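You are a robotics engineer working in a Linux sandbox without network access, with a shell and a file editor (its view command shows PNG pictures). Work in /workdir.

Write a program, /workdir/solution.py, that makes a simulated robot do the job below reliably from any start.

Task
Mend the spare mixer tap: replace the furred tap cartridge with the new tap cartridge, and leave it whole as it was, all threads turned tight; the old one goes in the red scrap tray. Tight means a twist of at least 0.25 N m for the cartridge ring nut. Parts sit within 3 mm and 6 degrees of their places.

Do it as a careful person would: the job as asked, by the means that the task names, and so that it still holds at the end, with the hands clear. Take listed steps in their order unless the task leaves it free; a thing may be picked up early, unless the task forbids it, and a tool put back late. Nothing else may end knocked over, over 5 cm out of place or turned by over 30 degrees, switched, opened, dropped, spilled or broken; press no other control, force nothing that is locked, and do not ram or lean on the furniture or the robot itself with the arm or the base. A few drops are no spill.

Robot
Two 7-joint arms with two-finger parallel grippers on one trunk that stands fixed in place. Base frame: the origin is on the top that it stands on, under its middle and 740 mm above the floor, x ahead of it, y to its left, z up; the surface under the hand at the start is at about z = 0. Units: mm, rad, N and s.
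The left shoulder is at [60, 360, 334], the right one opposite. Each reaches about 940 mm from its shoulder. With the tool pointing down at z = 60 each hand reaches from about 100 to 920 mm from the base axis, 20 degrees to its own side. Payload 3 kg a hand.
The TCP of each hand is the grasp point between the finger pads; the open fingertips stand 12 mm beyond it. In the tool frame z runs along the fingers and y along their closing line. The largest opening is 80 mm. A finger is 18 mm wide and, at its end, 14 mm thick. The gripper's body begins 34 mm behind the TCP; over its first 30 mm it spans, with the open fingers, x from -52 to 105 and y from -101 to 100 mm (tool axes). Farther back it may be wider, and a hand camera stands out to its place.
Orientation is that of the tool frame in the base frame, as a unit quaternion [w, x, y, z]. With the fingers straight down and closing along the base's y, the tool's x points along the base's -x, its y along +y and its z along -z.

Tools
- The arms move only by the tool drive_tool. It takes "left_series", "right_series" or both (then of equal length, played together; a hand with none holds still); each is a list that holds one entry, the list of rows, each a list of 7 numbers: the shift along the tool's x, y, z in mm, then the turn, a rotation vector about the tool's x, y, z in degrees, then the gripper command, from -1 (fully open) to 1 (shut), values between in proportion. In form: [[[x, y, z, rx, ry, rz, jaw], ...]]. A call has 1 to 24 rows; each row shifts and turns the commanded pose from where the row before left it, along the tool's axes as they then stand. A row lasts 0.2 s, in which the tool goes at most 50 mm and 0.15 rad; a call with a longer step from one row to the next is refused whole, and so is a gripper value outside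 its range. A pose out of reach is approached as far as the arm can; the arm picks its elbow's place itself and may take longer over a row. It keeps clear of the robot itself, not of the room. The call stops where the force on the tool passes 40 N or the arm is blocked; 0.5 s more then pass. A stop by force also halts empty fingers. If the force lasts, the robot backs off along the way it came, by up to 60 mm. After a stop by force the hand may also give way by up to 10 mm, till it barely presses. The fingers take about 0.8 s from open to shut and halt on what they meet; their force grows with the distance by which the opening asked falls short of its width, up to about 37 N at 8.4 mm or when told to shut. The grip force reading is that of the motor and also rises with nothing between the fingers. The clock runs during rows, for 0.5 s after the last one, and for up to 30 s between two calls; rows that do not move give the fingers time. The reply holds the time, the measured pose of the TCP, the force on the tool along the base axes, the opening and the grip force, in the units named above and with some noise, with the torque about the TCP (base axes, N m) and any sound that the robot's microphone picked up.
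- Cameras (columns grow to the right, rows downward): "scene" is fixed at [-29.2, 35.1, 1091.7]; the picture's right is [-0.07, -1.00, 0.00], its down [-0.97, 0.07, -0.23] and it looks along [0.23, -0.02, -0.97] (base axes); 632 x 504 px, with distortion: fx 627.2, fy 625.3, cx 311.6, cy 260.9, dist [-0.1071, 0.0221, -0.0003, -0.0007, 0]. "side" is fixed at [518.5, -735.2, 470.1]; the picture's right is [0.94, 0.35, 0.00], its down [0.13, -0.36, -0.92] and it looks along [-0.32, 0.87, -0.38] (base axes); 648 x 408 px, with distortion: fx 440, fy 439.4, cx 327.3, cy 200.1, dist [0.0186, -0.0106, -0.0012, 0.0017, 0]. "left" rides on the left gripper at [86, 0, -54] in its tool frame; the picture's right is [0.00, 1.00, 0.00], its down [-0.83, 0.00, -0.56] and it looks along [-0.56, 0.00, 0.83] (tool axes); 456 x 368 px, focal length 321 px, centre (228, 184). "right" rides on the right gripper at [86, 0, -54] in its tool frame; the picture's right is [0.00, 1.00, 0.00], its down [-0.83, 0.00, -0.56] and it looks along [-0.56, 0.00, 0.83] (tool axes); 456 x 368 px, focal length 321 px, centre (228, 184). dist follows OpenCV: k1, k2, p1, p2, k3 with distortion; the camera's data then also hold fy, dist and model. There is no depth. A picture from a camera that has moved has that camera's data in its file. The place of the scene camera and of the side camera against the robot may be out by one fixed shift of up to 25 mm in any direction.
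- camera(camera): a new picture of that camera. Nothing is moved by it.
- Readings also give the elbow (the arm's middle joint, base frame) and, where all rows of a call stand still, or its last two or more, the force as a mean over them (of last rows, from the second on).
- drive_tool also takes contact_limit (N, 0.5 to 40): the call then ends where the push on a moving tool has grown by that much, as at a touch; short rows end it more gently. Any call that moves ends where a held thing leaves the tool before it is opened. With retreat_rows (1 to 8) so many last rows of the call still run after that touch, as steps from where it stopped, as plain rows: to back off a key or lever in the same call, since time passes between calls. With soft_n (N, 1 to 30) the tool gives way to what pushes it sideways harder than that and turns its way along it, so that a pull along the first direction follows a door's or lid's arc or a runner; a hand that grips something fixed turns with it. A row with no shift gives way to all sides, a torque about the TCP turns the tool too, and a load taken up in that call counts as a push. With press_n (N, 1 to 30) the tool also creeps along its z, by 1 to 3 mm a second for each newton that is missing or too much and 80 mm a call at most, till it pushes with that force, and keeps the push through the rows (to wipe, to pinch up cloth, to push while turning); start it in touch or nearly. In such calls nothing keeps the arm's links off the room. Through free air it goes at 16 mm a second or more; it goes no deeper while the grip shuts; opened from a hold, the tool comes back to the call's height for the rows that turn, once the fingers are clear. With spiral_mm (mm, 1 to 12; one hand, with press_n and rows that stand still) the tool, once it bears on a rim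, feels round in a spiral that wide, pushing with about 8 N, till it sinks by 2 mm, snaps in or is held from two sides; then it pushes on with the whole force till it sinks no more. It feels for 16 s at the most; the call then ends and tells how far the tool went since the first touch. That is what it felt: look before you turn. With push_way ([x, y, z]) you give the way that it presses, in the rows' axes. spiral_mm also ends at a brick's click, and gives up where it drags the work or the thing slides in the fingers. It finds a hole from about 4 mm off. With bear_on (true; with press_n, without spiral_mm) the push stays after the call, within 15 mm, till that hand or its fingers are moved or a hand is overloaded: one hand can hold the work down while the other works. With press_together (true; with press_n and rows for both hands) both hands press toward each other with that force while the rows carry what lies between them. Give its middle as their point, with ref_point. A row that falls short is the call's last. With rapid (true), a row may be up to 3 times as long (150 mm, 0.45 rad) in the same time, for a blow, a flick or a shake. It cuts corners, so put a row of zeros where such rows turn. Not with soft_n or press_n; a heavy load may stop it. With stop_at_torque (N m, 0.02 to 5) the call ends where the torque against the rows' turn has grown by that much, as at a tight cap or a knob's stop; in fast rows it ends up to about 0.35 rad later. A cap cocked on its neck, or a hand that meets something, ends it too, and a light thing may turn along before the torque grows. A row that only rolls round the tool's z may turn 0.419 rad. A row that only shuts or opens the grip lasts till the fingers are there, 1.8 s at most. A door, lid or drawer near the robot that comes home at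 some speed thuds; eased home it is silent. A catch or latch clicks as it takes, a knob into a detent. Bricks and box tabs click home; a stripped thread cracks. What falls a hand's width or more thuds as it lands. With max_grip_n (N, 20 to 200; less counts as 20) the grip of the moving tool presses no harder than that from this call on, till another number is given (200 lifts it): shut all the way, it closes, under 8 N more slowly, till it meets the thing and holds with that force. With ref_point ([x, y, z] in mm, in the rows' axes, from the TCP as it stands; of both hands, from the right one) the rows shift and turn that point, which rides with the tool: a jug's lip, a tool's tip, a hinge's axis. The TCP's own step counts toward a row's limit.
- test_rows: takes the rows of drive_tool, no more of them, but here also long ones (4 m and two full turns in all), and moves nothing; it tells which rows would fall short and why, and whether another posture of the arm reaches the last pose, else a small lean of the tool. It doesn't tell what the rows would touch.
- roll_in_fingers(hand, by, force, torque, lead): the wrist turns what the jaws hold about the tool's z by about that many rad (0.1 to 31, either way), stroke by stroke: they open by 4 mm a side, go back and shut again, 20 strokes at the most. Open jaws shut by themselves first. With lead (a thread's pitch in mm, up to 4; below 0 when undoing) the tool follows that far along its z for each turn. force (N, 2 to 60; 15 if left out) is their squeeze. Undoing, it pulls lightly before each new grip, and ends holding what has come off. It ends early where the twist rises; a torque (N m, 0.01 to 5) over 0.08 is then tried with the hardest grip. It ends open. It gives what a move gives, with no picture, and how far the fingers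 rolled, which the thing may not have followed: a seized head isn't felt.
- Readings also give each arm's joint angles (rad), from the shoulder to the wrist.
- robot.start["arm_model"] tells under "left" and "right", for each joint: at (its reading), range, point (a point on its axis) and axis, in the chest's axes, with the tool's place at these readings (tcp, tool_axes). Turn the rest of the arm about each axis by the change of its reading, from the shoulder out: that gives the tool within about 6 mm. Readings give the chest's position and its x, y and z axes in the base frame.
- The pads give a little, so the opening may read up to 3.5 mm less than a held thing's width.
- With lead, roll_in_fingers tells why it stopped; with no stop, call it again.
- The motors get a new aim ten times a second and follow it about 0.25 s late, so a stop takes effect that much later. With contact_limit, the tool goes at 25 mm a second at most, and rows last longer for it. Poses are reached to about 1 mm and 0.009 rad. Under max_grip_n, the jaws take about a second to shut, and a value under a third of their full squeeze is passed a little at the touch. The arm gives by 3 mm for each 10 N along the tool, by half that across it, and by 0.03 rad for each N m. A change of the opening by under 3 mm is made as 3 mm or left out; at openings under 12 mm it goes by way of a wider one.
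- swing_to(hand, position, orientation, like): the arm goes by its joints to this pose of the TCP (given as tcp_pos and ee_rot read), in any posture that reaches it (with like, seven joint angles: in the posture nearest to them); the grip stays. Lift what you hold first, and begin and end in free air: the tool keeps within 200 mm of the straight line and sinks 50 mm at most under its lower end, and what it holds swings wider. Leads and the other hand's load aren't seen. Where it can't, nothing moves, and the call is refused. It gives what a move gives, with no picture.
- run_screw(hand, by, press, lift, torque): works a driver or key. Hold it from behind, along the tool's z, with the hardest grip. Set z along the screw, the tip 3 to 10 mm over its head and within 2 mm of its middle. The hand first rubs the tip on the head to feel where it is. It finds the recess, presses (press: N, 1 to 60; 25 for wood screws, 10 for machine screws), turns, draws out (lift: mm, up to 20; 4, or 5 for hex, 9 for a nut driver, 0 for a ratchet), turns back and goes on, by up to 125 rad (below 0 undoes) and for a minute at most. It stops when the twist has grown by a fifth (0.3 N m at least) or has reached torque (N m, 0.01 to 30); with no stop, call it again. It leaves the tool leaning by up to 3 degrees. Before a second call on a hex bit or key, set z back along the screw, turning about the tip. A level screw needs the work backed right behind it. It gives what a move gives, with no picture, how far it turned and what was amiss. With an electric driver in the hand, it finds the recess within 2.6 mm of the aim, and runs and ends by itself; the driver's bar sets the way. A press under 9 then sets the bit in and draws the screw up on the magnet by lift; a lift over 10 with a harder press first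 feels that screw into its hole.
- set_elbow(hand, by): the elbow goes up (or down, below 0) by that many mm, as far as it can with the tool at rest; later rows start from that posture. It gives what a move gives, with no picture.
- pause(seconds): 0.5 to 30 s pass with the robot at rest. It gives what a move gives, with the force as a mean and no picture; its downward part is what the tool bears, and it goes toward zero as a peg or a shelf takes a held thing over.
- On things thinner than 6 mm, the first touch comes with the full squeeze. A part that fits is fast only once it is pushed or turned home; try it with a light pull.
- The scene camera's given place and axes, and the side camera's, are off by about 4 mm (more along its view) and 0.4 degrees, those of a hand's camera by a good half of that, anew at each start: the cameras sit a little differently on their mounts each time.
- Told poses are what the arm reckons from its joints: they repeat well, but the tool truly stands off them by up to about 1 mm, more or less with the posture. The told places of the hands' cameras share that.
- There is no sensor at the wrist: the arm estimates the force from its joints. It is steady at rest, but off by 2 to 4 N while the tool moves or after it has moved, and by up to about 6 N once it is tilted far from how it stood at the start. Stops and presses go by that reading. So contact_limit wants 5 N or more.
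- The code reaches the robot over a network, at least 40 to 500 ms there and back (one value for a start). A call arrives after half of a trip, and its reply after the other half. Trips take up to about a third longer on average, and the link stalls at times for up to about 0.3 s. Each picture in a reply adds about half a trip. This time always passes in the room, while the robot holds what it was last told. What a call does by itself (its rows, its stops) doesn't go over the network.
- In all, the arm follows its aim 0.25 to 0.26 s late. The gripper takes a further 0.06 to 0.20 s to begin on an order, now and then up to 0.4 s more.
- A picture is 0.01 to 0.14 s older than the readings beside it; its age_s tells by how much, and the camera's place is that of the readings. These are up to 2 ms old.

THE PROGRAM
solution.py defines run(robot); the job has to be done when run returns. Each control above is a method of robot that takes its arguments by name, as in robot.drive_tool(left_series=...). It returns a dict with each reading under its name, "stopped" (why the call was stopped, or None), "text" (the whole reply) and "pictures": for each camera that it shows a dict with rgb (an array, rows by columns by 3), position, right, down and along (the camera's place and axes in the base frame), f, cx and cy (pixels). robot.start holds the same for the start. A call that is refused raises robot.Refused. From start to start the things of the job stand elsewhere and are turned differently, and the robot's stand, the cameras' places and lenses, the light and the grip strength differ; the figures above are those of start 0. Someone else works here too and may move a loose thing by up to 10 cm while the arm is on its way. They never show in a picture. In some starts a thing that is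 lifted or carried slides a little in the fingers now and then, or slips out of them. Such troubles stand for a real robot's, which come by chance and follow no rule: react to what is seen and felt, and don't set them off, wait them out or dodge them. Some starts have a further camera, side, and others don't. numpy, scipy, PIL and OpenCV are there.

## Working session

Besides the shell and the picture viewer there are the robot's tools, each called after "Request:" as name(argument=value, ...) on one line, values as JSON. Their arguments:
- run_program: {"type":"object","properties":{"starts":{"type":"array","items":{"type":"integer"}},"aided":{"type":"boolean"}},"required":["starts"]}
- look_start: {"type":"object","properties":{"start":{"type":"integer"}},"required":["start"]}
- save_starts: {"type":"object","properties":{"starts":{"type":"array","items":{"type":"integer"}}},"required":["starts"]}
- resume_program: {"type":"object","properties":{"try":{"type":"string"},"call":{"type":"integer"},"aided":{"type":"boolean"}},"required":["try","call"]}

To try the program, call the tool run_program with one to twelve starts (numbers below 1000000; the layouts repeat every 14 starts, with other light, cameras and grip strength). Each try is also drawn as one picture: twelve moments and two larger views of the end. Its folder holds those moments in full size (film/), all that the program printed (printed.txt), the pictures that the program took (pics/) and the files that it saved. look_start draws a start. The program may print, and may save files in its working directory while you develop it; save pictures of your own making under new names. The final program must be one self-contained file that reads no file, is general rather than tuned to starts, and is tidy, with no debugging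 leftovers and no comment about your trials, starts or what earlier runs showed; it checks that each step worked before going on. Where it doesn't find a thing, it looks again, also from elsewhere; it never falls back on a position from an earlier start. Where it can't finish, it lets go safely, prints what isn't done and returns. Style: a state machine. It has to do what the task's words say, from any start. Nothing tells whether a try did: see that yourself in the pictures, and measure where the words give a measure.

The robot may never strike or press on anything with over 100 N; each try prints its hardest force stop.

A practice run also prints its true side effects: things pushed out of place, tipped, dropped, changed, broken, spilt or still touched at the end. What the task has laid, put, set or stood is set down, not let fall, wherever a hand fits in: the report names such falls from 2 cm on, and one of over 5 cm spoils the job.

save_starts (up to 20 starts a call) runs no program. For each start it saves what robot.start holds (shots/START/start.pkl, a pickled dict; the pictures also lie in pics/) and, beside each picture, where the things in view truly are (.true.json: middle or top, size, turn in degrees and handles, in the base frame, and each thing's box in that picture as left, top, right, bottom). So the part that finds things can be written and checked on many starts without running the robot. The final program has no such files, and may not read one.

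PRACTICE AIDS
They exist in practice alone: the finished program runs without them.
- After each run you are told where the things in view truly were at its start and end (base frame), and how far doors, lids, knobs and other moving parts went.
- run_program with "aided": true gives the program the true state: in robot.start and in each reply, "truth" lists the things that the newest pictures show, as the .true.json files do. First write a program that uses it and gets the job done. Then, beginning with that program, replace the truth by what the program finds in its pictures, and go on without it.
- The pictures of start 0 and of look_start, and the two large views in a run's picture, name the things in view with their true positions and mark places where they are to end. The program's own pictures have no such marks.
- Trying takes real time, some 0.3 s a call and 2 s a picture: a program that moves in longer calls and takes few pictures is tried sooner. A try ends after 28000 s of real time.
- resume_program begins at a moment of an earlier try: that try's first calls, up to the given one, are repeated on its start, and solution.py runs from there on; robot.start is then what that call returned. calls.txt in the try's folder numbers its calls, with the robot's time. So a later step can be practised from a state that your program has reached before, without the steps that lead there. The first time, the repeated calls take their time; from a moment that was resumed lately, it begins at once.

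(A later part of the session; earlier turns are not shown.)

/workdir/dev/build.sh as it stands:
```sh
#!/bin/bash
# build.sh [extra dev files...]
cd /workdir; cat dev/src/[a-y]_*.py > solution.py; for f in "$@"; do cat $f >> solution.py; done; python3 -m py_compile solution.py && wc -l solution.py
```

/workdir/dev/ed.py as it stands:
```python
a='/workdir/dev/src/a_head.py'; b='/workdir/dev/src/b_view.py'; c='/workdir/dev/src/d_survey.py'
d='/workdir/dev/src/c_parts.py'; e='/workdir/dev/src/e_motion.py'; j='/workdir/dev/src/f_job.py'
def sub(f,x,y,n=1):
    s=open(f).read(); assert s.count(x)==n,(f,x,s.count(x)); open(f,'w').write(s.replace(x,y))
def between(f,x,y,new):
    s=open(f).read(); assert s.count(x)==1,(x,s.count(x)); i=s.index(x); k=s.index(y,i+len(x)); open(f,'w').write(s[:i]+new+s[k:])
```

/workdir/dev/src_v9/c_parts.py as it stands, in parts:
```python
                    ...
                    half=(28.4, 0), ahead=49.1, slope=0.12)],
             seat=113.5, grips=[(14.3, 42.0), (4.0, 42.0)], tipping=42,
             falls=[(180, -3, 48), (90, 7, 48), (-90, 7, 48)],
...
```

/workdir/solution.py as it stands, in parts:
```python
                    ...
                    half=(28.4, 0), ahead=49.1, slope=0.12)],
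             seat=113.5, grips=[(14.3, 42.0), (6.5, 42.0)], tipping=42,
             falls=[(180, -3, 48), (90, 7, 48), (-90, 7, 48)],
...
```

```bash
cd /workdir; grep -E 'DROPPED|confirm  l|see_held|PRINT (?!Look)|SHIFT|RESCUE|PARK' runs/099_start109/dbg.txt | cut -c1-110 | head -120
```

```text
1 t654 SHIFT lever left
9 t672 RESCUE lever left
    26 confirm  lever [395.4 590.3  20.7] h-107 t90 share 0.31
    37 see_held  [-6.3  0.4  1.2] up -78.2 share -0.04
37 t722 PARK lever left
    40 see_held  [-6.3 -2.   3.2] up -78.2 share 0.30
    55 confirm  lever [336.6 569.4   0. ] h-245 t0 share 0.48
    67 see_held  [-0.4  0.8 13.5] up 0.2 share 0.06
    82 confirm  lever [327.4 578.7   0. ] h-152 t0 share 0.34
    128 confirm  lever [327.1 580.   -1. ] h-154 t2 share 0.29
    150 confirm  lever [325.4 582.3   0. ] h-163 t0 share 0.28
    162 see_held  [-0.3 -0.9 14.9] up -0.1 share 0.02
    176 confirm  lever [451.  596.7  -0. ] h-150 t0 share 0.35
    187 see_held  [-0.1 -1.7 14. ] up 0.2 share 0.10
    201 confirm  lever [424.  574.1  27.4] h-201 t177 share 0.39
    214 see_held  [-2.9  0.3 -3.3] up -150.8 share -0.07
214 t1069 PARK lever left
    230 confirm  lever [440.1 620.1  20.7] h-70 t90 share 0.36
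    257 see_held  [6.2 0.2 1.2] up 78.0 share 0.12
257 t1147 PARK lever left
    261 see_held  [6.2 0.2 1.2] up 78.0 share 0.04
    274 confirm  lever [539.6 440.6  25.2] h-156 t177 share 0.42
274 t1182 SHIFT lever left
282 t1199 RESCUE lever left
    301 confirm  lever [546.4 459.3  27.4] h-154 t177 share 0.36
    314 see_held  [-1.6 -0.6 -3.2] up -150.8 share -0.10
314 t1255 PARK lever left
    319 see_held  [-1.6 -0.6 -3.2] up -150.8 share 0.22
    323 see_held  [-1.6 -0.6 -3.2] up -150.8 share 0.24
323 t1272 PARK lever left
    327 see_held  [-1.6 -0.6 -3.2] up -150.8 share 0.29
    340 confirm  lever [538.8 484.8  20.7] h-145 t90 share 0.26
    363 see_held  [-6.3 -0.3  0.8] up -89.8 share 0.07
363 t1346 PARK lever left
    366 see_held  [-6.3 -0.2  6.9] up -89.8 share 0.17
    379 confirm  lever [564.8 379.1   0. ] h-69 t0 share 0.37
    391 see_held  [ 0.2 -1.5 16.7] up 0.2 share 0.13
   DROPPED lever [634.5 530.4 154.9 330.  -44.4]
    408 confirm  lever [638.7 529.5   0. ] h-36 t0 share 0.32
    429 confirm  lever [638.  527.1   0. ] h-31 t0 share 0.37
    439 see_held  [ 0.5 -1.  16.3] up 0.1 share 0.13
   DROPPED lever [609.9 411.  119.8   0.  -42.6]
    456 confirm  lever [617.7 409.    0. ] h-0 t0 share 0.28
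    470 see_held  [-0.8 -0.3 13.6] up -0.1 share 0.10
   DROPPED lever [583.5 590.7 146.  330.  -55.4]
    486 confirm  lever [503.3 637.2  27.4] h-28 t177 share 0.34
    500 see_held  [-3.2 -0.4 -2.3] up -151.1 share -0.06
500 t1602 PARK lever left
    506 see_held  [-6.3 -2.4  3. ] up -151.1 share 0.28
    520 confirm  lever [581.3 441.1   0. ] h-89 t0 share 0.27
    531 see_held  [ 0.4 -2.  13.4] up 0.4 share 0.11
   DROPPED lever [654.9 471.6 131.   30.  -41.6]
    549 confirm  lever [665.5 426.3  25.2] h-147 t175 share 0.44
549 t1694 SHIFT lever left
558 t1713 SHIFT lever left
566 t1730 RESCUE lever left
    584 confirm  lever [654.  411.2  27.4] h-147 t177 share 0.45
    596 see_held  [-0.5 -1.3 -3.4] up -150.8 share -0.07
596 t1788 PARK lever left
    611 confirm  lever [636.8 438.1  27.4] h-141 t177 share 0.38
    624 see_held  [ 0.1 -1.5 -3. ] up -151.1 share -0.08
624 t1844 PARK lever left
    629 see_held  [ 0.1 -1.5 -3. ] up -151.1 share 0.17
    648 confirm  lever [569.9 426.8  20.7] h-136 t90 share 0.29
    685 see_held  [ 6.7 -0.6  0.8] up 77.9 share 0.04
685 t1951 PARK lever left
    690 see_held  [ 6.7 -1.8  2. ] up 77.9 share 0.05
    704 confirm  lever [547.4 429.7  20.7] h-86 t90 share 0.41
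    715 see_held  [-6.1  0.4  2.2] up -78.0 share 0.02
715 t2008 PARK lever left
    718 see_held  [-6.1 -1.   3.4] up -78.0 share 0.35
    732 confirm  lever [570.1 478.1   0. ] h-261 t0 share 0.31
    743 see_held  [-0.2  0.3 13.8] up 0.0 share -0.01
   DROPPED lever [608.1 469.6 107.1  60.  -40.1]
    760 confirm  lever [555.2 536.5  27.4] h-166 t177 share 0.15
    774 see_held  [-1.8  0.4 -3.4] up -151.0 share 0.03
774 t2121 PARK lever left
    781 see_held  [-12.5   1.    6.4] up -151.0 share 0.30
    795 confirm  lever [581.6 432.7   0. ] h-217 t0 share 0.33
    806 see_held  [-0.2 -1.2 13.8] up 0.0 share 0.07
   DROPPED lever [630.8 470.3 120.5  60.  -40.5]
    822 confirm  lever [604.9 419.7   0. ] h-168 t0 share 0.34
    834 see_held  [ 0.2 -0.3 15.7] up -0.0 share 0.05
   DROPPED lever [692.4 435.2 118.4  60.  -38.9]
    851 confirm  lever [798.9 400.   27.4] h-81 t177 share 0.33
851 t2275 SHIFT lever left
857 t2290 RESCUE lever left
    873 confirm  lever [731.1 432.3  27.4] h-73 t177 share 0.40
    887 see_held  [-0.5  0.5 -2.9] up -150.9 share 0.05
887 t2346 PARK lever left
    892 see_held  [-0.5  0.5 -2.9] up -150.9 share 0.24
    896 see_held  [-0.5  0.5 -2.9] up -150.9 share 0.25
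896 t2362 PARK lever left
    900 see_held  [-0.5  0.2 -4.5] up -150.9 share 0.23
    914 confirm  lever [512.5 547.   20.7] h-132 t90 share 0.22
    964 see_held  [ 7.3 -0.5 -0.4] up 77.4 share 0.03
964 t2483 PARK lever left
    970 see_held  [ 7.3 -0.3  1.4] up 77.4 share 0.09
    985 confirm  lever [742.2 482.4  20.7] h36 t90 share 0.33
    997 see_held  [-6.7 -1.4  0.8] up -78.0 share -0.10
997 t2547 PARK lever left
    1012 confirm  lever [575.8 639.4  27.4] h-166 t177 share 0.32
    1025 see_held  [-0.9  0.2 -3.8] up -150.8 share 0.02
1025 t2603 PARK lever left
    1031 see_held  [-0.9  0.2 -3.8] up -150.8 share 0.22
    1035 see_held  [-0.9  0.2 -3.8] up -150.8 share 0.18
1035 t2621 PARK lever left
    1050 confirm  lever [568.1 365.   20.7] h69 t90 share 0.30
    1074 see_held  [-5.6 -1.6  3.5] up -68.1 share -0.08
1074 t2693 PARK lever left
    1080 see_held  [-5.6 -0.9  5.7] up -68.1 share 0.27
    1096 confirm  lever [455.  682.2   0. ] h-266 t0 share 0.40
    1108 see_held  [ 0.3  0.9 13.8] up -0.2 share 0.10
    1113 see_held  [ 0.3  0.5 15.2] up -0.2 share -0.04grep: warning: ? at start of expression
```

```bash
cd /workdir; grep -B7 -E 'PRINT fetch: something' runs/099_start109/dbg.txt | grep -v " pic " | cut -c1-150; echo; grep -B4 -E 'PRINT .*slipped' runs/099_start109/dbg.txt | grep -v " pic " | cut -c1-150
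```

```text
    235 see_again True lever [440.9 620.5  20.7] h-71 t90 share 0.42
  236 drive l t1113 [447.1 603.6  47.1] 108.7 22.0 F[ 2.1 -0.  -0.1] Mz0.06 o76.0 g0 q3 -0.8  ['stops so far: 1, the hardest at 40 N']
  237 drive l t1114 [446.7 604.9  46. ] 109.3 22.0 F[-0.4 -0.5 -0.4] Mz-0.06 o76.0 g0 q3 -0.8  ['stops so far: 1, the hardest at 40 N']
  238 drive l t1116 [446.3 604.1  47. ] 108.7 22.0 F[ 0.8  0.1 -0.7] Mz-0.01 o76.0 g0 q3 -0.8  ['stops so far: 1, the hardest at 40 N']
    239 see_again True lever [441.1 621.4  20.7] h-71 t90 share 0.44
  240 drive l t1118 [446.  606.9  42.2] 108.7 22.0 F[ 1.7 -0.1 -2.8] Mz0.05 o76.0 g0 q3 -0.7 stopped in row 2 (left hand): the force on the tool chang
   PRINT fetch: something is in the way of the lever
--
    344 see_again True lever [539.  484.1  20.7] h-146 t90 share 0.36
  345 drive l t1315 [529.8 477.5  47.4] -145.2 -12.0 F[ 2.5  1.3 -0.3] Mz0.07 o76.0 g0 q3 0.0  ['stops so far: 1, the hardest at 40 N']
  346 drive l t1316 [528.6 477.2  48.3] -146.1 -12.1 F[ 1.2  0.3 -2.2] Mz-0.14 o76.0 g0 q3 0.0  ['stops so far: 1, the hardest at 40 N']
    347 see_again True lever [538.4 485.2  20.7] h-140 t90 share 0.33
  348 drive l t1318 [530.7 477.8  41.8] -144.5 -12.1 F[ 0.2  0.7 -0.4] Mz-0.12 o76.0 g0 q3 -0.0 stopped in row 2 (left hand): the force on the tool ch
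   PRINT fetch: something is in the way of the lever
--
  652 set_e l t1898 [543.1 400.6  98.9] 43.8 22.1 F[-1.   1.  -1.3] Mz-0.05 o75.4 g0 q3 -0.8  ['stops so far: 2, the hardest at 40 N']
    653 see_again True lever [571.3 426.5  20.7] h-136 t90 share 0.47
  654 drive l t1902 [559.6 414.5  46.6] 43.8 22.1 F[-0.6  0.4 -0.1] Mz0.25 o75.4 g0 q3 -0.6  ['stops so far: 2, the hardest at 40 N']
    655 see_again True lever [571.5 426.3  20.7] h-136 t90 share 0.44
  656 drive l t1904 [561.4 416.7  42.7] 43.8 22.1 F[ 0.8 -0.2  1.8] Mz0.32 o75.4 g0 q3 -0.6 stopped in row 2 (left hand): the force on the tool change
   PRINT fetch: something is in the way of the lever
--
    665 see_again True lever [571.4 426.6  20.7] h-136 t90 share 0.49
  666 drive l t1919 [558.9 414.   46.2] 44.3 21.7 F[ 0.8 -0.5 -0.9] Mz-0.11 o75.4 g0 q3 -0.6  ['stops so far: 2, the hardest at 40 N']
  667 drive l t1920 [560.3 414.4  46.4] 44.3 22.1 F[ 0.7 -0.4  0.3] Mz0.0 o75.4 g0 q3 -0.6  ['stops so far: 2, the hardest at 40 N']
  668 drive l t1922 [559.  415.1  47.1] 43.8 22.1 F[ 0.7  1.2 -0.1] Mz-0.11 o75.4 g0 q3 -0.6  ['stops so far: 2, the hardest at 40 N']
    669 see_again True lever [572.2 426.8  20.7] h-136 t90 share 0.41
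  670 drive l t1924 [560.8 417.   42.6] 43.9 22.1 F[-0.7  0.7 -0.3] Mz-0.16 o75.4 g0 q3 -0.6 stopped in row 2 (left hand): the force on the tool chang
   PRINT fetch: something is in the way of the lever
--
    918 see_again True lever [513.4 545.4  20.7] h-133 t90 share 0.45
  919 drive l t2406 [505.6 536.6  47.4] 47.1 12.1 F[ 0.7  0.2 -1.5] Mz0.02 o76.0 g0 q3 -0.3  ['stops so far: 2, the hardest at 40 N']
  920 drive l t2407 [504.5 537.1  48.6] 47.1 12.1 F[ 1.2 -0.1 -1.8] Mz0.08 o76.0 g0 q3 -0.3  ['stops so far: 2, the hardest at 40 N']
  921 drive l t2409 [504.9 535.7  48.3] 47.1 12.1 F[-0.1 -0.3 -1.4] Mz0.05 o76.0 g0 q3 -0.3  ['stops so far: 2, the hardest at 40 N']
    922 see_again True lever [513.7 545.8  20.7] h-133 t90 share 0.49
  923 drive l t2411 [505.8 536.3  41.8] 47.2 12.0 F[ 1.7 -0.8  0.2] Mz0.02 o76.0 g0 q3 -0.3 stopped in row 2 (left hand): the force on the tool change
   PRINT fetch: something is in the way of the lever
--
    932 see_again True lever [512.9 545.9  20.7] h-134 t90 share 0.36
  933 drive l t2430 [503.7 536.   48.1] -133.7 -11.7 F[-0.8 -1.9 -0.6] Mz0.14 o76.0 g0 q3 -0.0  ['stops so far: 2, the hardest at 40 N']
  934 drive l t2431 [504.5 538.   48. ] -134.2 -12.2 F[ 1.  -0.5  1.1] Mz0.16 o76.0 g0 q3 -0.0  ['stops so far: 2, the hardest at 40 N']
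  935 drive l t2432 [504.  537.   47.8] -133.7 -11.7 F[-0.6 -1.   1. ] Mz0.04 o76.0 g0 q3 -0.0  ['stops so far: 2, the hardest at 40 N']
    936 see_again True lever [513.6 546.3  20.7] h-135 t90 share 0.29
  937 drive l t2434 [505.5 538.   41.2] -133.5 -11.7 F[ 1.2  0.9 -1.3] Mz-0.04 o76.0 g0 q3 -0.0 stopped in row 3 (left hand): the force on the tool ch
   PRINT fetch: something is in the way of the lever
--
  944 drive l t2448 [496.7 529.3 103. ] 44.8 12.3 F[ 0.9 -0.3 -0.5] Mz-0.08 o76.0 g0 q3 -0.4  ['stops so far: 2, the hardest at 40 N']
    945 see_again True lever [513.2 545.6  20.7] h-133 t90 share 0.46
  946 drive l t2452 [505.  536.6  47.5] 46.4 12.1 F[ 0.4 -0.  -2.3] Mz-0.02 o76.0 g0 q3 -0.3  ['stops so far: 2, the hardest at 40 N']
    947 see_again True lever [513.9 546.1  20.7] h-133 t90 share 0.45
  948 drive l t2454 [505.9 538.3  41.6] 46.4 12.1 F[ 2.1 -1.6  0.8] Mz0.03 o76.0 g0 q3 -0.2 stopped in row 2 (left hand): the force on the tool change
   PRINT fetch: something is in the way of the lever
--
    1056 see_again True lever [568.2 364.4  20.7] h71 t90 share 0.40
  1057 drive l t2668 [572.5 380.1  45.7] -108.9 21.9 F[ 0.6  0.8 -1.7] Mz-0.1 o76.0 g0 q3 0.5  ['stops so far: 2, the hardest at 40 N']
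  1058 drive l t2669 [573.7 380.7  47. ] -108.9 21.9 F[ 0.4 -0.3 -1.2] Mz-0.08 o76.0 g0 q3 0.5  ['stops so far: 2, the hardest at 40 N']
    1059 see_again True lever [568.9 364.7  20.7] h71 t90 share 0.42
  1060 drive l t2671 [573.  376.3  35.2] -108.9 21.9 F[ 1.3 -0.8 -0.8] Mz-0.16 o76.0 g0 q3 0.5 stopped in row 3 (left hand): the force on the tool cha
   PRINT fetch: something is in the way of the lever

  66 drive l t782 [338.1 570.5  53.8] 104.6 0.0 F[ 0.5  0.8 -2.9] Mz-0.03 o41.2 g43 q3 0.2  ['stops so far: 1, the hardest at 40 N']
    67 see_held  [-0.4  0.8 13.5] up 0.2 share 0.06
  69 drive l t786 [441.2 588.2 106. ] 52.5 -41.3 F[ 2.6  1.1 -1.2] Mz-0.31 o1.5 g0 q3 0.7 stopped in row 9 (left hand): the held thing left the tool; 
   PRINT mount: the part has slipped
--
  90 drive l t825 [324.7 578.8  15. ] -128.2 0.1 F[ 2.   1.6 -0.2] Mz0.07 o76.0 g0 q3 -0.0  ['stops so far: 1, the hardest at 40 N']
  91 drive l t826 [325.9 578.1  13.8] -128.8 0.1 F[ 0.2  0.4 -0.6] Mz0.09 o76.0 g0 q3 -0.0  ['stops so far: 1, the hardest at 40 N']
  92 drive l t829 [325.9 578.2  13.8] -128.7 0.1 F[ 0.3  0.4 -0.6] Mz0.12 o42.0 g43 q3 -0.0  ['stops so far: 1, the hardest at 40 N']
  93 drive l t830 [325.9 578.1  53.9] -128.8 -0.1 F[-1.   0.6 -3.8] Mz-0.13 o28.1 g0 q3 0.2 stopped in row 6 (left hand): the held thing left the tool
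   PRINT fetch: the part has slipped
--
    134 see_again True lever [323.8 579.4  -1. ] h-155 t2 share 0.33
  135 drive l t920 [323.5 579.1  13.7] -130.8 -0.2 F[1.  0.  0.7] Mz0.12 o76.0 g0 q3 0.0  ['stops so far: 1, the hardest at 40 N']
  136 drive l t923 [323.6 579.   13.8] -131.0 -0.2 F[0.6 0.1 1.4] Mz0.11 o42.0 g43 q3 0.0  ['stops so far: 1, the hardest at 40 N']
  137 drive l t926 [324.1 579.3  55.6] -131.0 -0.2 F[ 2.4  1.1 -1.8] Mz0.03 o23.8 g0 q3 -0.1 stopped in row 6 (left hand): the held thing left the too
   PRINT fetch: the part has slipped
--
  161 drive l t973 [325.  582.8  54.7] -7.5 -0.1 F[-0.6 -0.1 -2.8] Mz-0.01 o42.0 g43 q3 0.2  ['stops so far: 1, the hardest at 40 N']
    162 see_held  [-0.3 -0.9 14.9] up -0.1 share 0.02
  164 drive l t977 [538.2 528.2 105.3] -45.0 -25.9 F[ 2.5  1.  -0.6] Mz0.17 o13.7 g0 q3 0.2 stopped in row 10 (left hand): the held thing left the too
   PRINT mount: the part has slipped
--
  186 drive l t1020 [450.3 596.7  54.1] -126.4 0.2 F[ 0.7  1.  -2.3] Mz-0.12 o42.0 g43 q3 0.3  ['stops so far: 1, the hardest at 40 N']
    187 see_held  [-0.1 -1.7 14. ] up 0.2 share 0.10
  189 drive l t1024 [451.2 607.6 106.5] -52.6 -25.5 F[ 0.9  1.  -1. ] Mz-0.18 o0.8 g0 q3 -0.3 stopped in row 10 (left hand): the held thing left the t
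   PRINT mount: the part has slipped
--
    214 see_held  [-2.9  0.3 -3.3] up -150.8 share -0.07
214 t1069 MOUNT lever left
214 t1069 PARK lever left
  216 drive l t1074 [459.  559.6  64.2] -29.1 -7.9 F[ 2.3  0.4 -1.5] Mz-0.01 o0.0 g33 q3 -0.6 stopped in row 10 (left hand): the held thing left the t
   PRINT park: the part has slipped
--
    414 see_again True lever [640.7 528.    0. ] h-36 t0 share 0.42
  415 drive l t1448 [640.4 528.4  14.5] -35.7 -0.1 F[-0.1  0.9  0.7] Mz-0.13 o76.0 g0 q3 0.1  ['stops so far: 1, the hardest at 40 N']
  416 drive l t1450 [640.3 528.4  14.4] -35.7 -0.2 F[-0.   1.2  0.9] Mz-0.12 o42.0 g43 q3 0.1  ['stops so far: 1, the hardest at 40 N']
  417 drive l t1452 [640.2 528.7  53.6] -35.7 -0.1 F[-0.8  1.1 -0.2] Mz0.15 o13.7 g0 q3 0.1 stopped in row 5 (left hand): the held thing left the tool
   PRINT fetch: the part has slipped
--
596 t1788 MOUNT lever left
596 t1788 PARK lever left
  597 set_e l t1793 [636.5 425.5  55.1] -42.4 30.1 F[-2.  -0.4 -1.2] Mz-0.02 o40.7 g42 q3 0.2  ['stops so far: 2, the hardest at 40 N']
  599 drive l t1795 [615.4 422.7  58.9] -18.7 3.3 F[ 1.4  2.3 -1.8] Mz-0.18 o4.0 g0 q3 -0.4 stopped in row 5 (left hand): the held thing left the tool
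   PRINT park: the part has slipped
--
    997 see_held  [-6.7 -1.4  0.8] up -78.0 share -0.10
997 t2547 MOUNT lever left
997 t2547 PARK lever left
  999 drive l t2554 [592.5 574.   58. ] -54.8 -33.0 F[ 2.6 -0.5 -0.1] Mz0.14 o3.0 g0 q3 -0.5 stopped in row 13 (left hand): the held thing left the to
   PRINT park: the part has slipped
--
    1035 see_held  [-0.9  0.2 -3.8] up -150.8 share 0.18
1035 t2621 MOUNT lever left
1035 t2621 PARK lever left
  1037 drive l t2627 [609.7 390.5  73. ] 50.4 -63.2 F[ 1.6  1.5 -1.3] Mz-0.43 o0.0 g31 q3 0.4 stopped in row 9 (left hand): the held thing left the to
   PRINT park: the part has slipped
```

```bash
cd /workdir; for n in 314 887 1025; do awk -v n=$n '$1>=n && $1<=n+19' runs/099_start109/dbg.txt | grep -v " pic " | cut -c1-125; echo; done
```

```text
    314 see_held  [-1.6 -0.6 -3.2] up -150.8 share -0.10
314 t1255 MOUNT lever left
314 t1255 PARK lever left
  315 set_e l t1259 [547.4 434.9  57.3] 93.4 30.4 F[ 1.6  0.7 -2.2] Mz0.15 o41.2 g43 q3 -0.7  ['left hand out of reach, appro
  317 drive l t1264 [402.7 529.2  72.9] 80.3 -63.2 F[ 0.3  1.6 -1.8] Mz-0.26 o41.2 g43 q3 0.0  ['stops so far: 1, the hardest
  318 drive l t1266 [404.4 528.4  75.2] 80.3 -63.2 F[-0.5  2.3 -2.2] Mz-0.3 o41.2 g43 q3 0.0  ['stops so far: 1, the hardest 
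    319 see_held  [-1.6 -0.6 -3.2] up -150.8 share 0.22
  320 drive l t1269 [404.  528.7  46.7] 80.1 -63.4 F[ 0.8  1.2 -2.6] Mz-0.34 o40.9 g43 q3 0.0 stopped in row 10 (left hand): 
320 t1269 RECOVER lever left
  321 drive l t1270 [404.1 528.8  46.6] 80.2 -63.3 F[ 0.9  1.6 -3.5] Mz-0.39 o40.7 g43 q3 0.0  ['stops so far: 1, the hardest
  322 drive l t1272 [411.2 571.5  68.7] 80.1 -63.3 F[ 0.6 -0.1 -1.1] Mz-0.48 o40.7 g43 q3 -0.0  ['stops so far: 1, the hardes
    323 see_held  [-1.6 -0.6 -3.2] up -150.8 share 0.24
323 t1272 MOUNT lever left
323 t1272 PARK lever left
  325 drive l t1278 [530.7 476.9  74.2] 39.8 -63.3 F[ 2.1  1.9 -1.8] Mz-0.3 o40.7 g42 q3 0.1  ['stops so far: 1, the hardest 
  326 drive l t1279 [531.2 477.8  76. ] 40.1 -63.2 F[ 3.2  2.5 -2.6] Mz-0.32 o40.7 g43 q3 0.1  ['stops so far: 1, the hardest
    327 see_held  [-1.6 -0.6 -3.2] up -150.8 share 0.29
  328 drive l t1283 [531.1 477.6  42.1] 39.7 -63.5 F[-0.3  1.7 -2.1] Mz-0.3 o40.5 g43 q3 0.1 stopped in row 12 (left hand): t
  329 drive l t1285 [531.4 477.9  42.1] 40.3 -63.2 F[ 1.3  1.3 -1.6] Mz-0.45 o40.5 g22 q3 0.1  ['stops so far: 1, the hardest
  330 drive l t1286 [531.6 478.1  42. ] 40.2 -63.4 F[1.4 1.9 0. ] Mz-0.33 o66.3 g0 q3 0.1  ['stops so far: 1, the hardest at 
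  331 drive l t1288 [555.3 497.7  57.1] 40.0 -63.4 F[0.2 0.6 1.3] Mz-0.31 o66.3 g0 q3 0.1  ['stops so far: 1, the hardest at 
  332 drive l t1289 [555.1 497.6 104.1] 40.1 -63.4 F[ 1.7  1.6 -1.4] Mz-0.2 o66.3 g0 q3 0.1  ['stops so far: 1, the hardest a
332 t1289 SEARCH lever left
  333 drive l t1291 [555.1 497.5 105.2] 40.1 -63.4 F[ 1.2  1.4 -2.1] Mz-0.2 o80.0 g0 q3 0.1  ['stops so far: 1, the hardest a

    887 see_held  [-0.5  0.5 -2.9] up -150.9 share 0.05
887 t2346 MOUNT lever left
887 t2346 PARK lever left
  889 drive l t2352 [569.  418.2  72.1] 39.8 -63.2 F[ 1.3  2.9 -2.2] Mz-0.26 o41.4 g43 q3 0.5  ['stops so far: 2, the hardest
  890 set_e l t2354 [569.1 418.   71.5] 39.8 -63.5 F[ 1.2  1.6 -1.7] Mz-0.17 o41.4 g42 q3 0.3  ['stops so far: 2, the hardest
  891 drive l t2355 [569.3 416.6  74.3] 39.8 -63.5 F[ 1.4  0.1 -2.8] Mz-0.36 o41.4 g43 q3 0.3  ['stops so far: 2, the hardest
    892 see_held  [-0.5  0.5 -2.9] up -150.9 share 0.24
  893 drive l t2358 [568.9 416.1  47.3] 39.9 -63.5 F[ 3.1  1.1 -0.8] Mz-0.46 o41.4 g42 q3 0.3 stopped in row 10 (left hand): 
893 t2358 RECOVER lever left
  894 drive l t2360 [569.  416.1  48. ] 40.3 -63.3 F[ 1.9  0.2 -0.3] Mz-0.41 o41.4 g42 q3 0.3  ['stops so far: 2, the hardest
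  895 drive l t2362 [598.7 442.3  67.8] 40.2 -63.3 F[ 1.   1.3 -2.7] Mz-0.3 o40.9 g40 q3 0.3  ['stops so far: 2, the hardest 
    896 see_held  [-0.5  0.5 -2.9] up -150.9 share 0.25
896 t2362 MOUNT lever left
896 t2362 PARK lever left
  898 drive l t2367 [508.  536.3  75. ] 40.4 -63.2 F[ 2.2  0.6 -0.9] Mz-0.33 o40.9 g40 q3 0.2  ['stops so far: 2, the hardest
  899 drive l t2368 [509.4 536.2  74.6] 39.7 -63.2 F[-0.1 -1.1 -0.2] Mz-0.34 o40.9 g40 q3 0.2  ['stops so far: 2, the hardest
    900 see_held  [-0.5  0.2 -4.5] up -150.9 share 0.23
  901 drive l t2372 [510.9 536.4  39.7] 39.8 -63.4 F[3.1 1.2 1.7] Mz-0.35 o40.5 g38 q3 0.2 stopped in row 13 (left hand): the
  902 drive l t2374 [509.6 536.2  40.1] 39.8 -63.2 F[2.2 1.8 0.1] Mz-0.33 o40.5 g21 q3 0.2  ['stops so far: 2, the hardest at
  903 drive l t2376 [509.6 536.5  39.8] 40.0 -63.5 F[ 1.6  2.6 -0.1] Mz-0.19 o65.9 g0 q3 0.2  ['stops so far: 2, the hardest 
  904 drive l t2377 [533.8 556.   55.1] 39.8 -63.4 F[ 1.2  0.6 -1.3] Mz-0.25 o65.9 g0 q3 0.2  ['stops so far: 2, the hardest 
  905 drive l t2379 [533.4 555.8 105.6] 39.9 -63.4 F[ 1.6  1.5 -0.7] Mz-0.35 o65.9 g0 q3 0.2  ['stops so far: 2, the hardest 
  906 drive l t2380 [535.7 556.7 104.4] 39.8 -63.4 F[ 3.4  1.5 -0.7] Mz-0.38 o65.9 g0 q3 0.2  ['stops so far: 2, the hardest 
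906 t2380 SEARCH lever left

    1025 see_held  [-0.9  0.2 -3.8] up -150.8 share 0.02
1025 t2603 MOUNT lever left
1025 t2603 PARK lever left
  1026 set_e l t2608 [575.2 616.9  57.3] 90.2 30.2 F[ 2.3  0.9 -3.1] Mz0.08 o41.4 g43 q3 -0.3  ['stops so far: 2, the hardest
  1028 drive l t2611 [535.5 542.   70.9] 79.9 -63.3 F[ 0.7 -0.1 -2. ] Mz-0.21 o41.4 g43 q3 0.6  ['stops so far: 2, the hardes
  1029 set_e l t2613 [535.9 541.6  70.8] 79.8 -63.1 F[ 1.7 -0.5 -2.1] Mz-0.37 o41.4 g43 q3 0.3  ['stops so far: 2, the hardes
  1030 drive l t2614 [536.9 539.7  75.1] 80.0 -63.5 F[-0.2 -0.6 -2.4] Mz-0.27 o41.4 g43 q3 0.3  ['stops so far: 2, the hardes
    1031 see_held  [-0.9  0.2 -3.8] up -150.8 share 0.22
  1032 drive l t2617 [537.4 539.9  50.1] 80.0 -63.5 F[ 1.1 -1.2 -2. ] Mz-0.53 o41.4 g43 q3 0.3 stopped in row 8 (left hand): 
1032 t2617 RECOVER lever left
  1033 drive l t2619 [537.4 540.1  49.9] 80.0 -63.6 F[ 1.1 -1.2 -2.1] Mz-0.51 o41.4 g43 q3 0.3  ['stops so far: 2, the hardes
  1034 drive l t2621 [543.5 576.6  68.8] 80.1 -63.6 F[ 2.2  0.  -1.6] Mz-0.3 o41.2 g43 q3 0.2  ['stops so far: 2, the hardest
    1035 see_held  [-0.9  0.2 -3.8] up -150.8 share 0.18
1035 t2621 MOUNT lever left
1035 t2621 PARK lever left
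  1037 drive l t2627 [609.7 390.5  73. ] 50.4 -63.2 F[ 1.6  1.5 -1.3] Mz-0.43 o0.0 g31 q3 0.4 stopped in row 9 (left hand): t
1037 t2627 RECOVER lever left
  1038 drive l t2628 [609.8 390.5  72.7] 50.6 -63.3 F[ 1.3  0.8 -1.5] Mz-0.41 o0.0 g31 q3 0.4  ['stops so far: 2, the hardest
  1039 drive l t2630 [609.8 390.6  72.7] 50.6 -63.3 F[ 1.2  0.4 -1.8] Mz-0.43 o40.1 g0 q3 0.4  ['stops so far: 2, the hardest
  1040 drive l t2631 [626.4 411.7  86.6] 50.6 -63.3 F[ 0.1  0.7 -0.2] Mz-0.38 o40.1 g0 q3 0.3  ['stops so far: 2, the hardest
  1041 drive l t2634 [627.  411.6 126.5] 50.6 -63.3 F[ 1.9 -0.2 -3.2] Mz-0.63 o40.1 g0 q3 0.4  ['stops so far: 2, the hardest
1041 t2634 SEARCH lever left
  1042 drive l t2635 [626.9 411.5 126.4] 50.6 -63.3 F[ 1.9 -0.2 -3.2] Mz-0.64 o80.0 g0 q3 0.4  ['stops so far: 2, the hardest
  1044 drive l t2639 [525.3 382.5 167.4] 0.0 0.1 F[ 1.5  1.3 -1. ] Mz-0.08 o80.0 g0 q3 0.4  ['stops so far: 2, the hardest at
```

```bash
cd /workdir/dev; cat > /tmp/x.py <<'E'
from ed import *
sub(d,"grips=[(14.3, 42.0), (6.5, 42.0)]","grips=[(14.3, 42.0), (4.0, 42.0)]")
E
PYTHONPATH=. python3 /tmp/x.py; ./build.sh; cp ../solution.py final_100.py; python3 -m pyflakes ../solution.py 2>&1 | head; awk 'length>120' ../solution.py | wc -l
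```

```text
2009 solution.py
python3.13: No module named pyflakes
0
```

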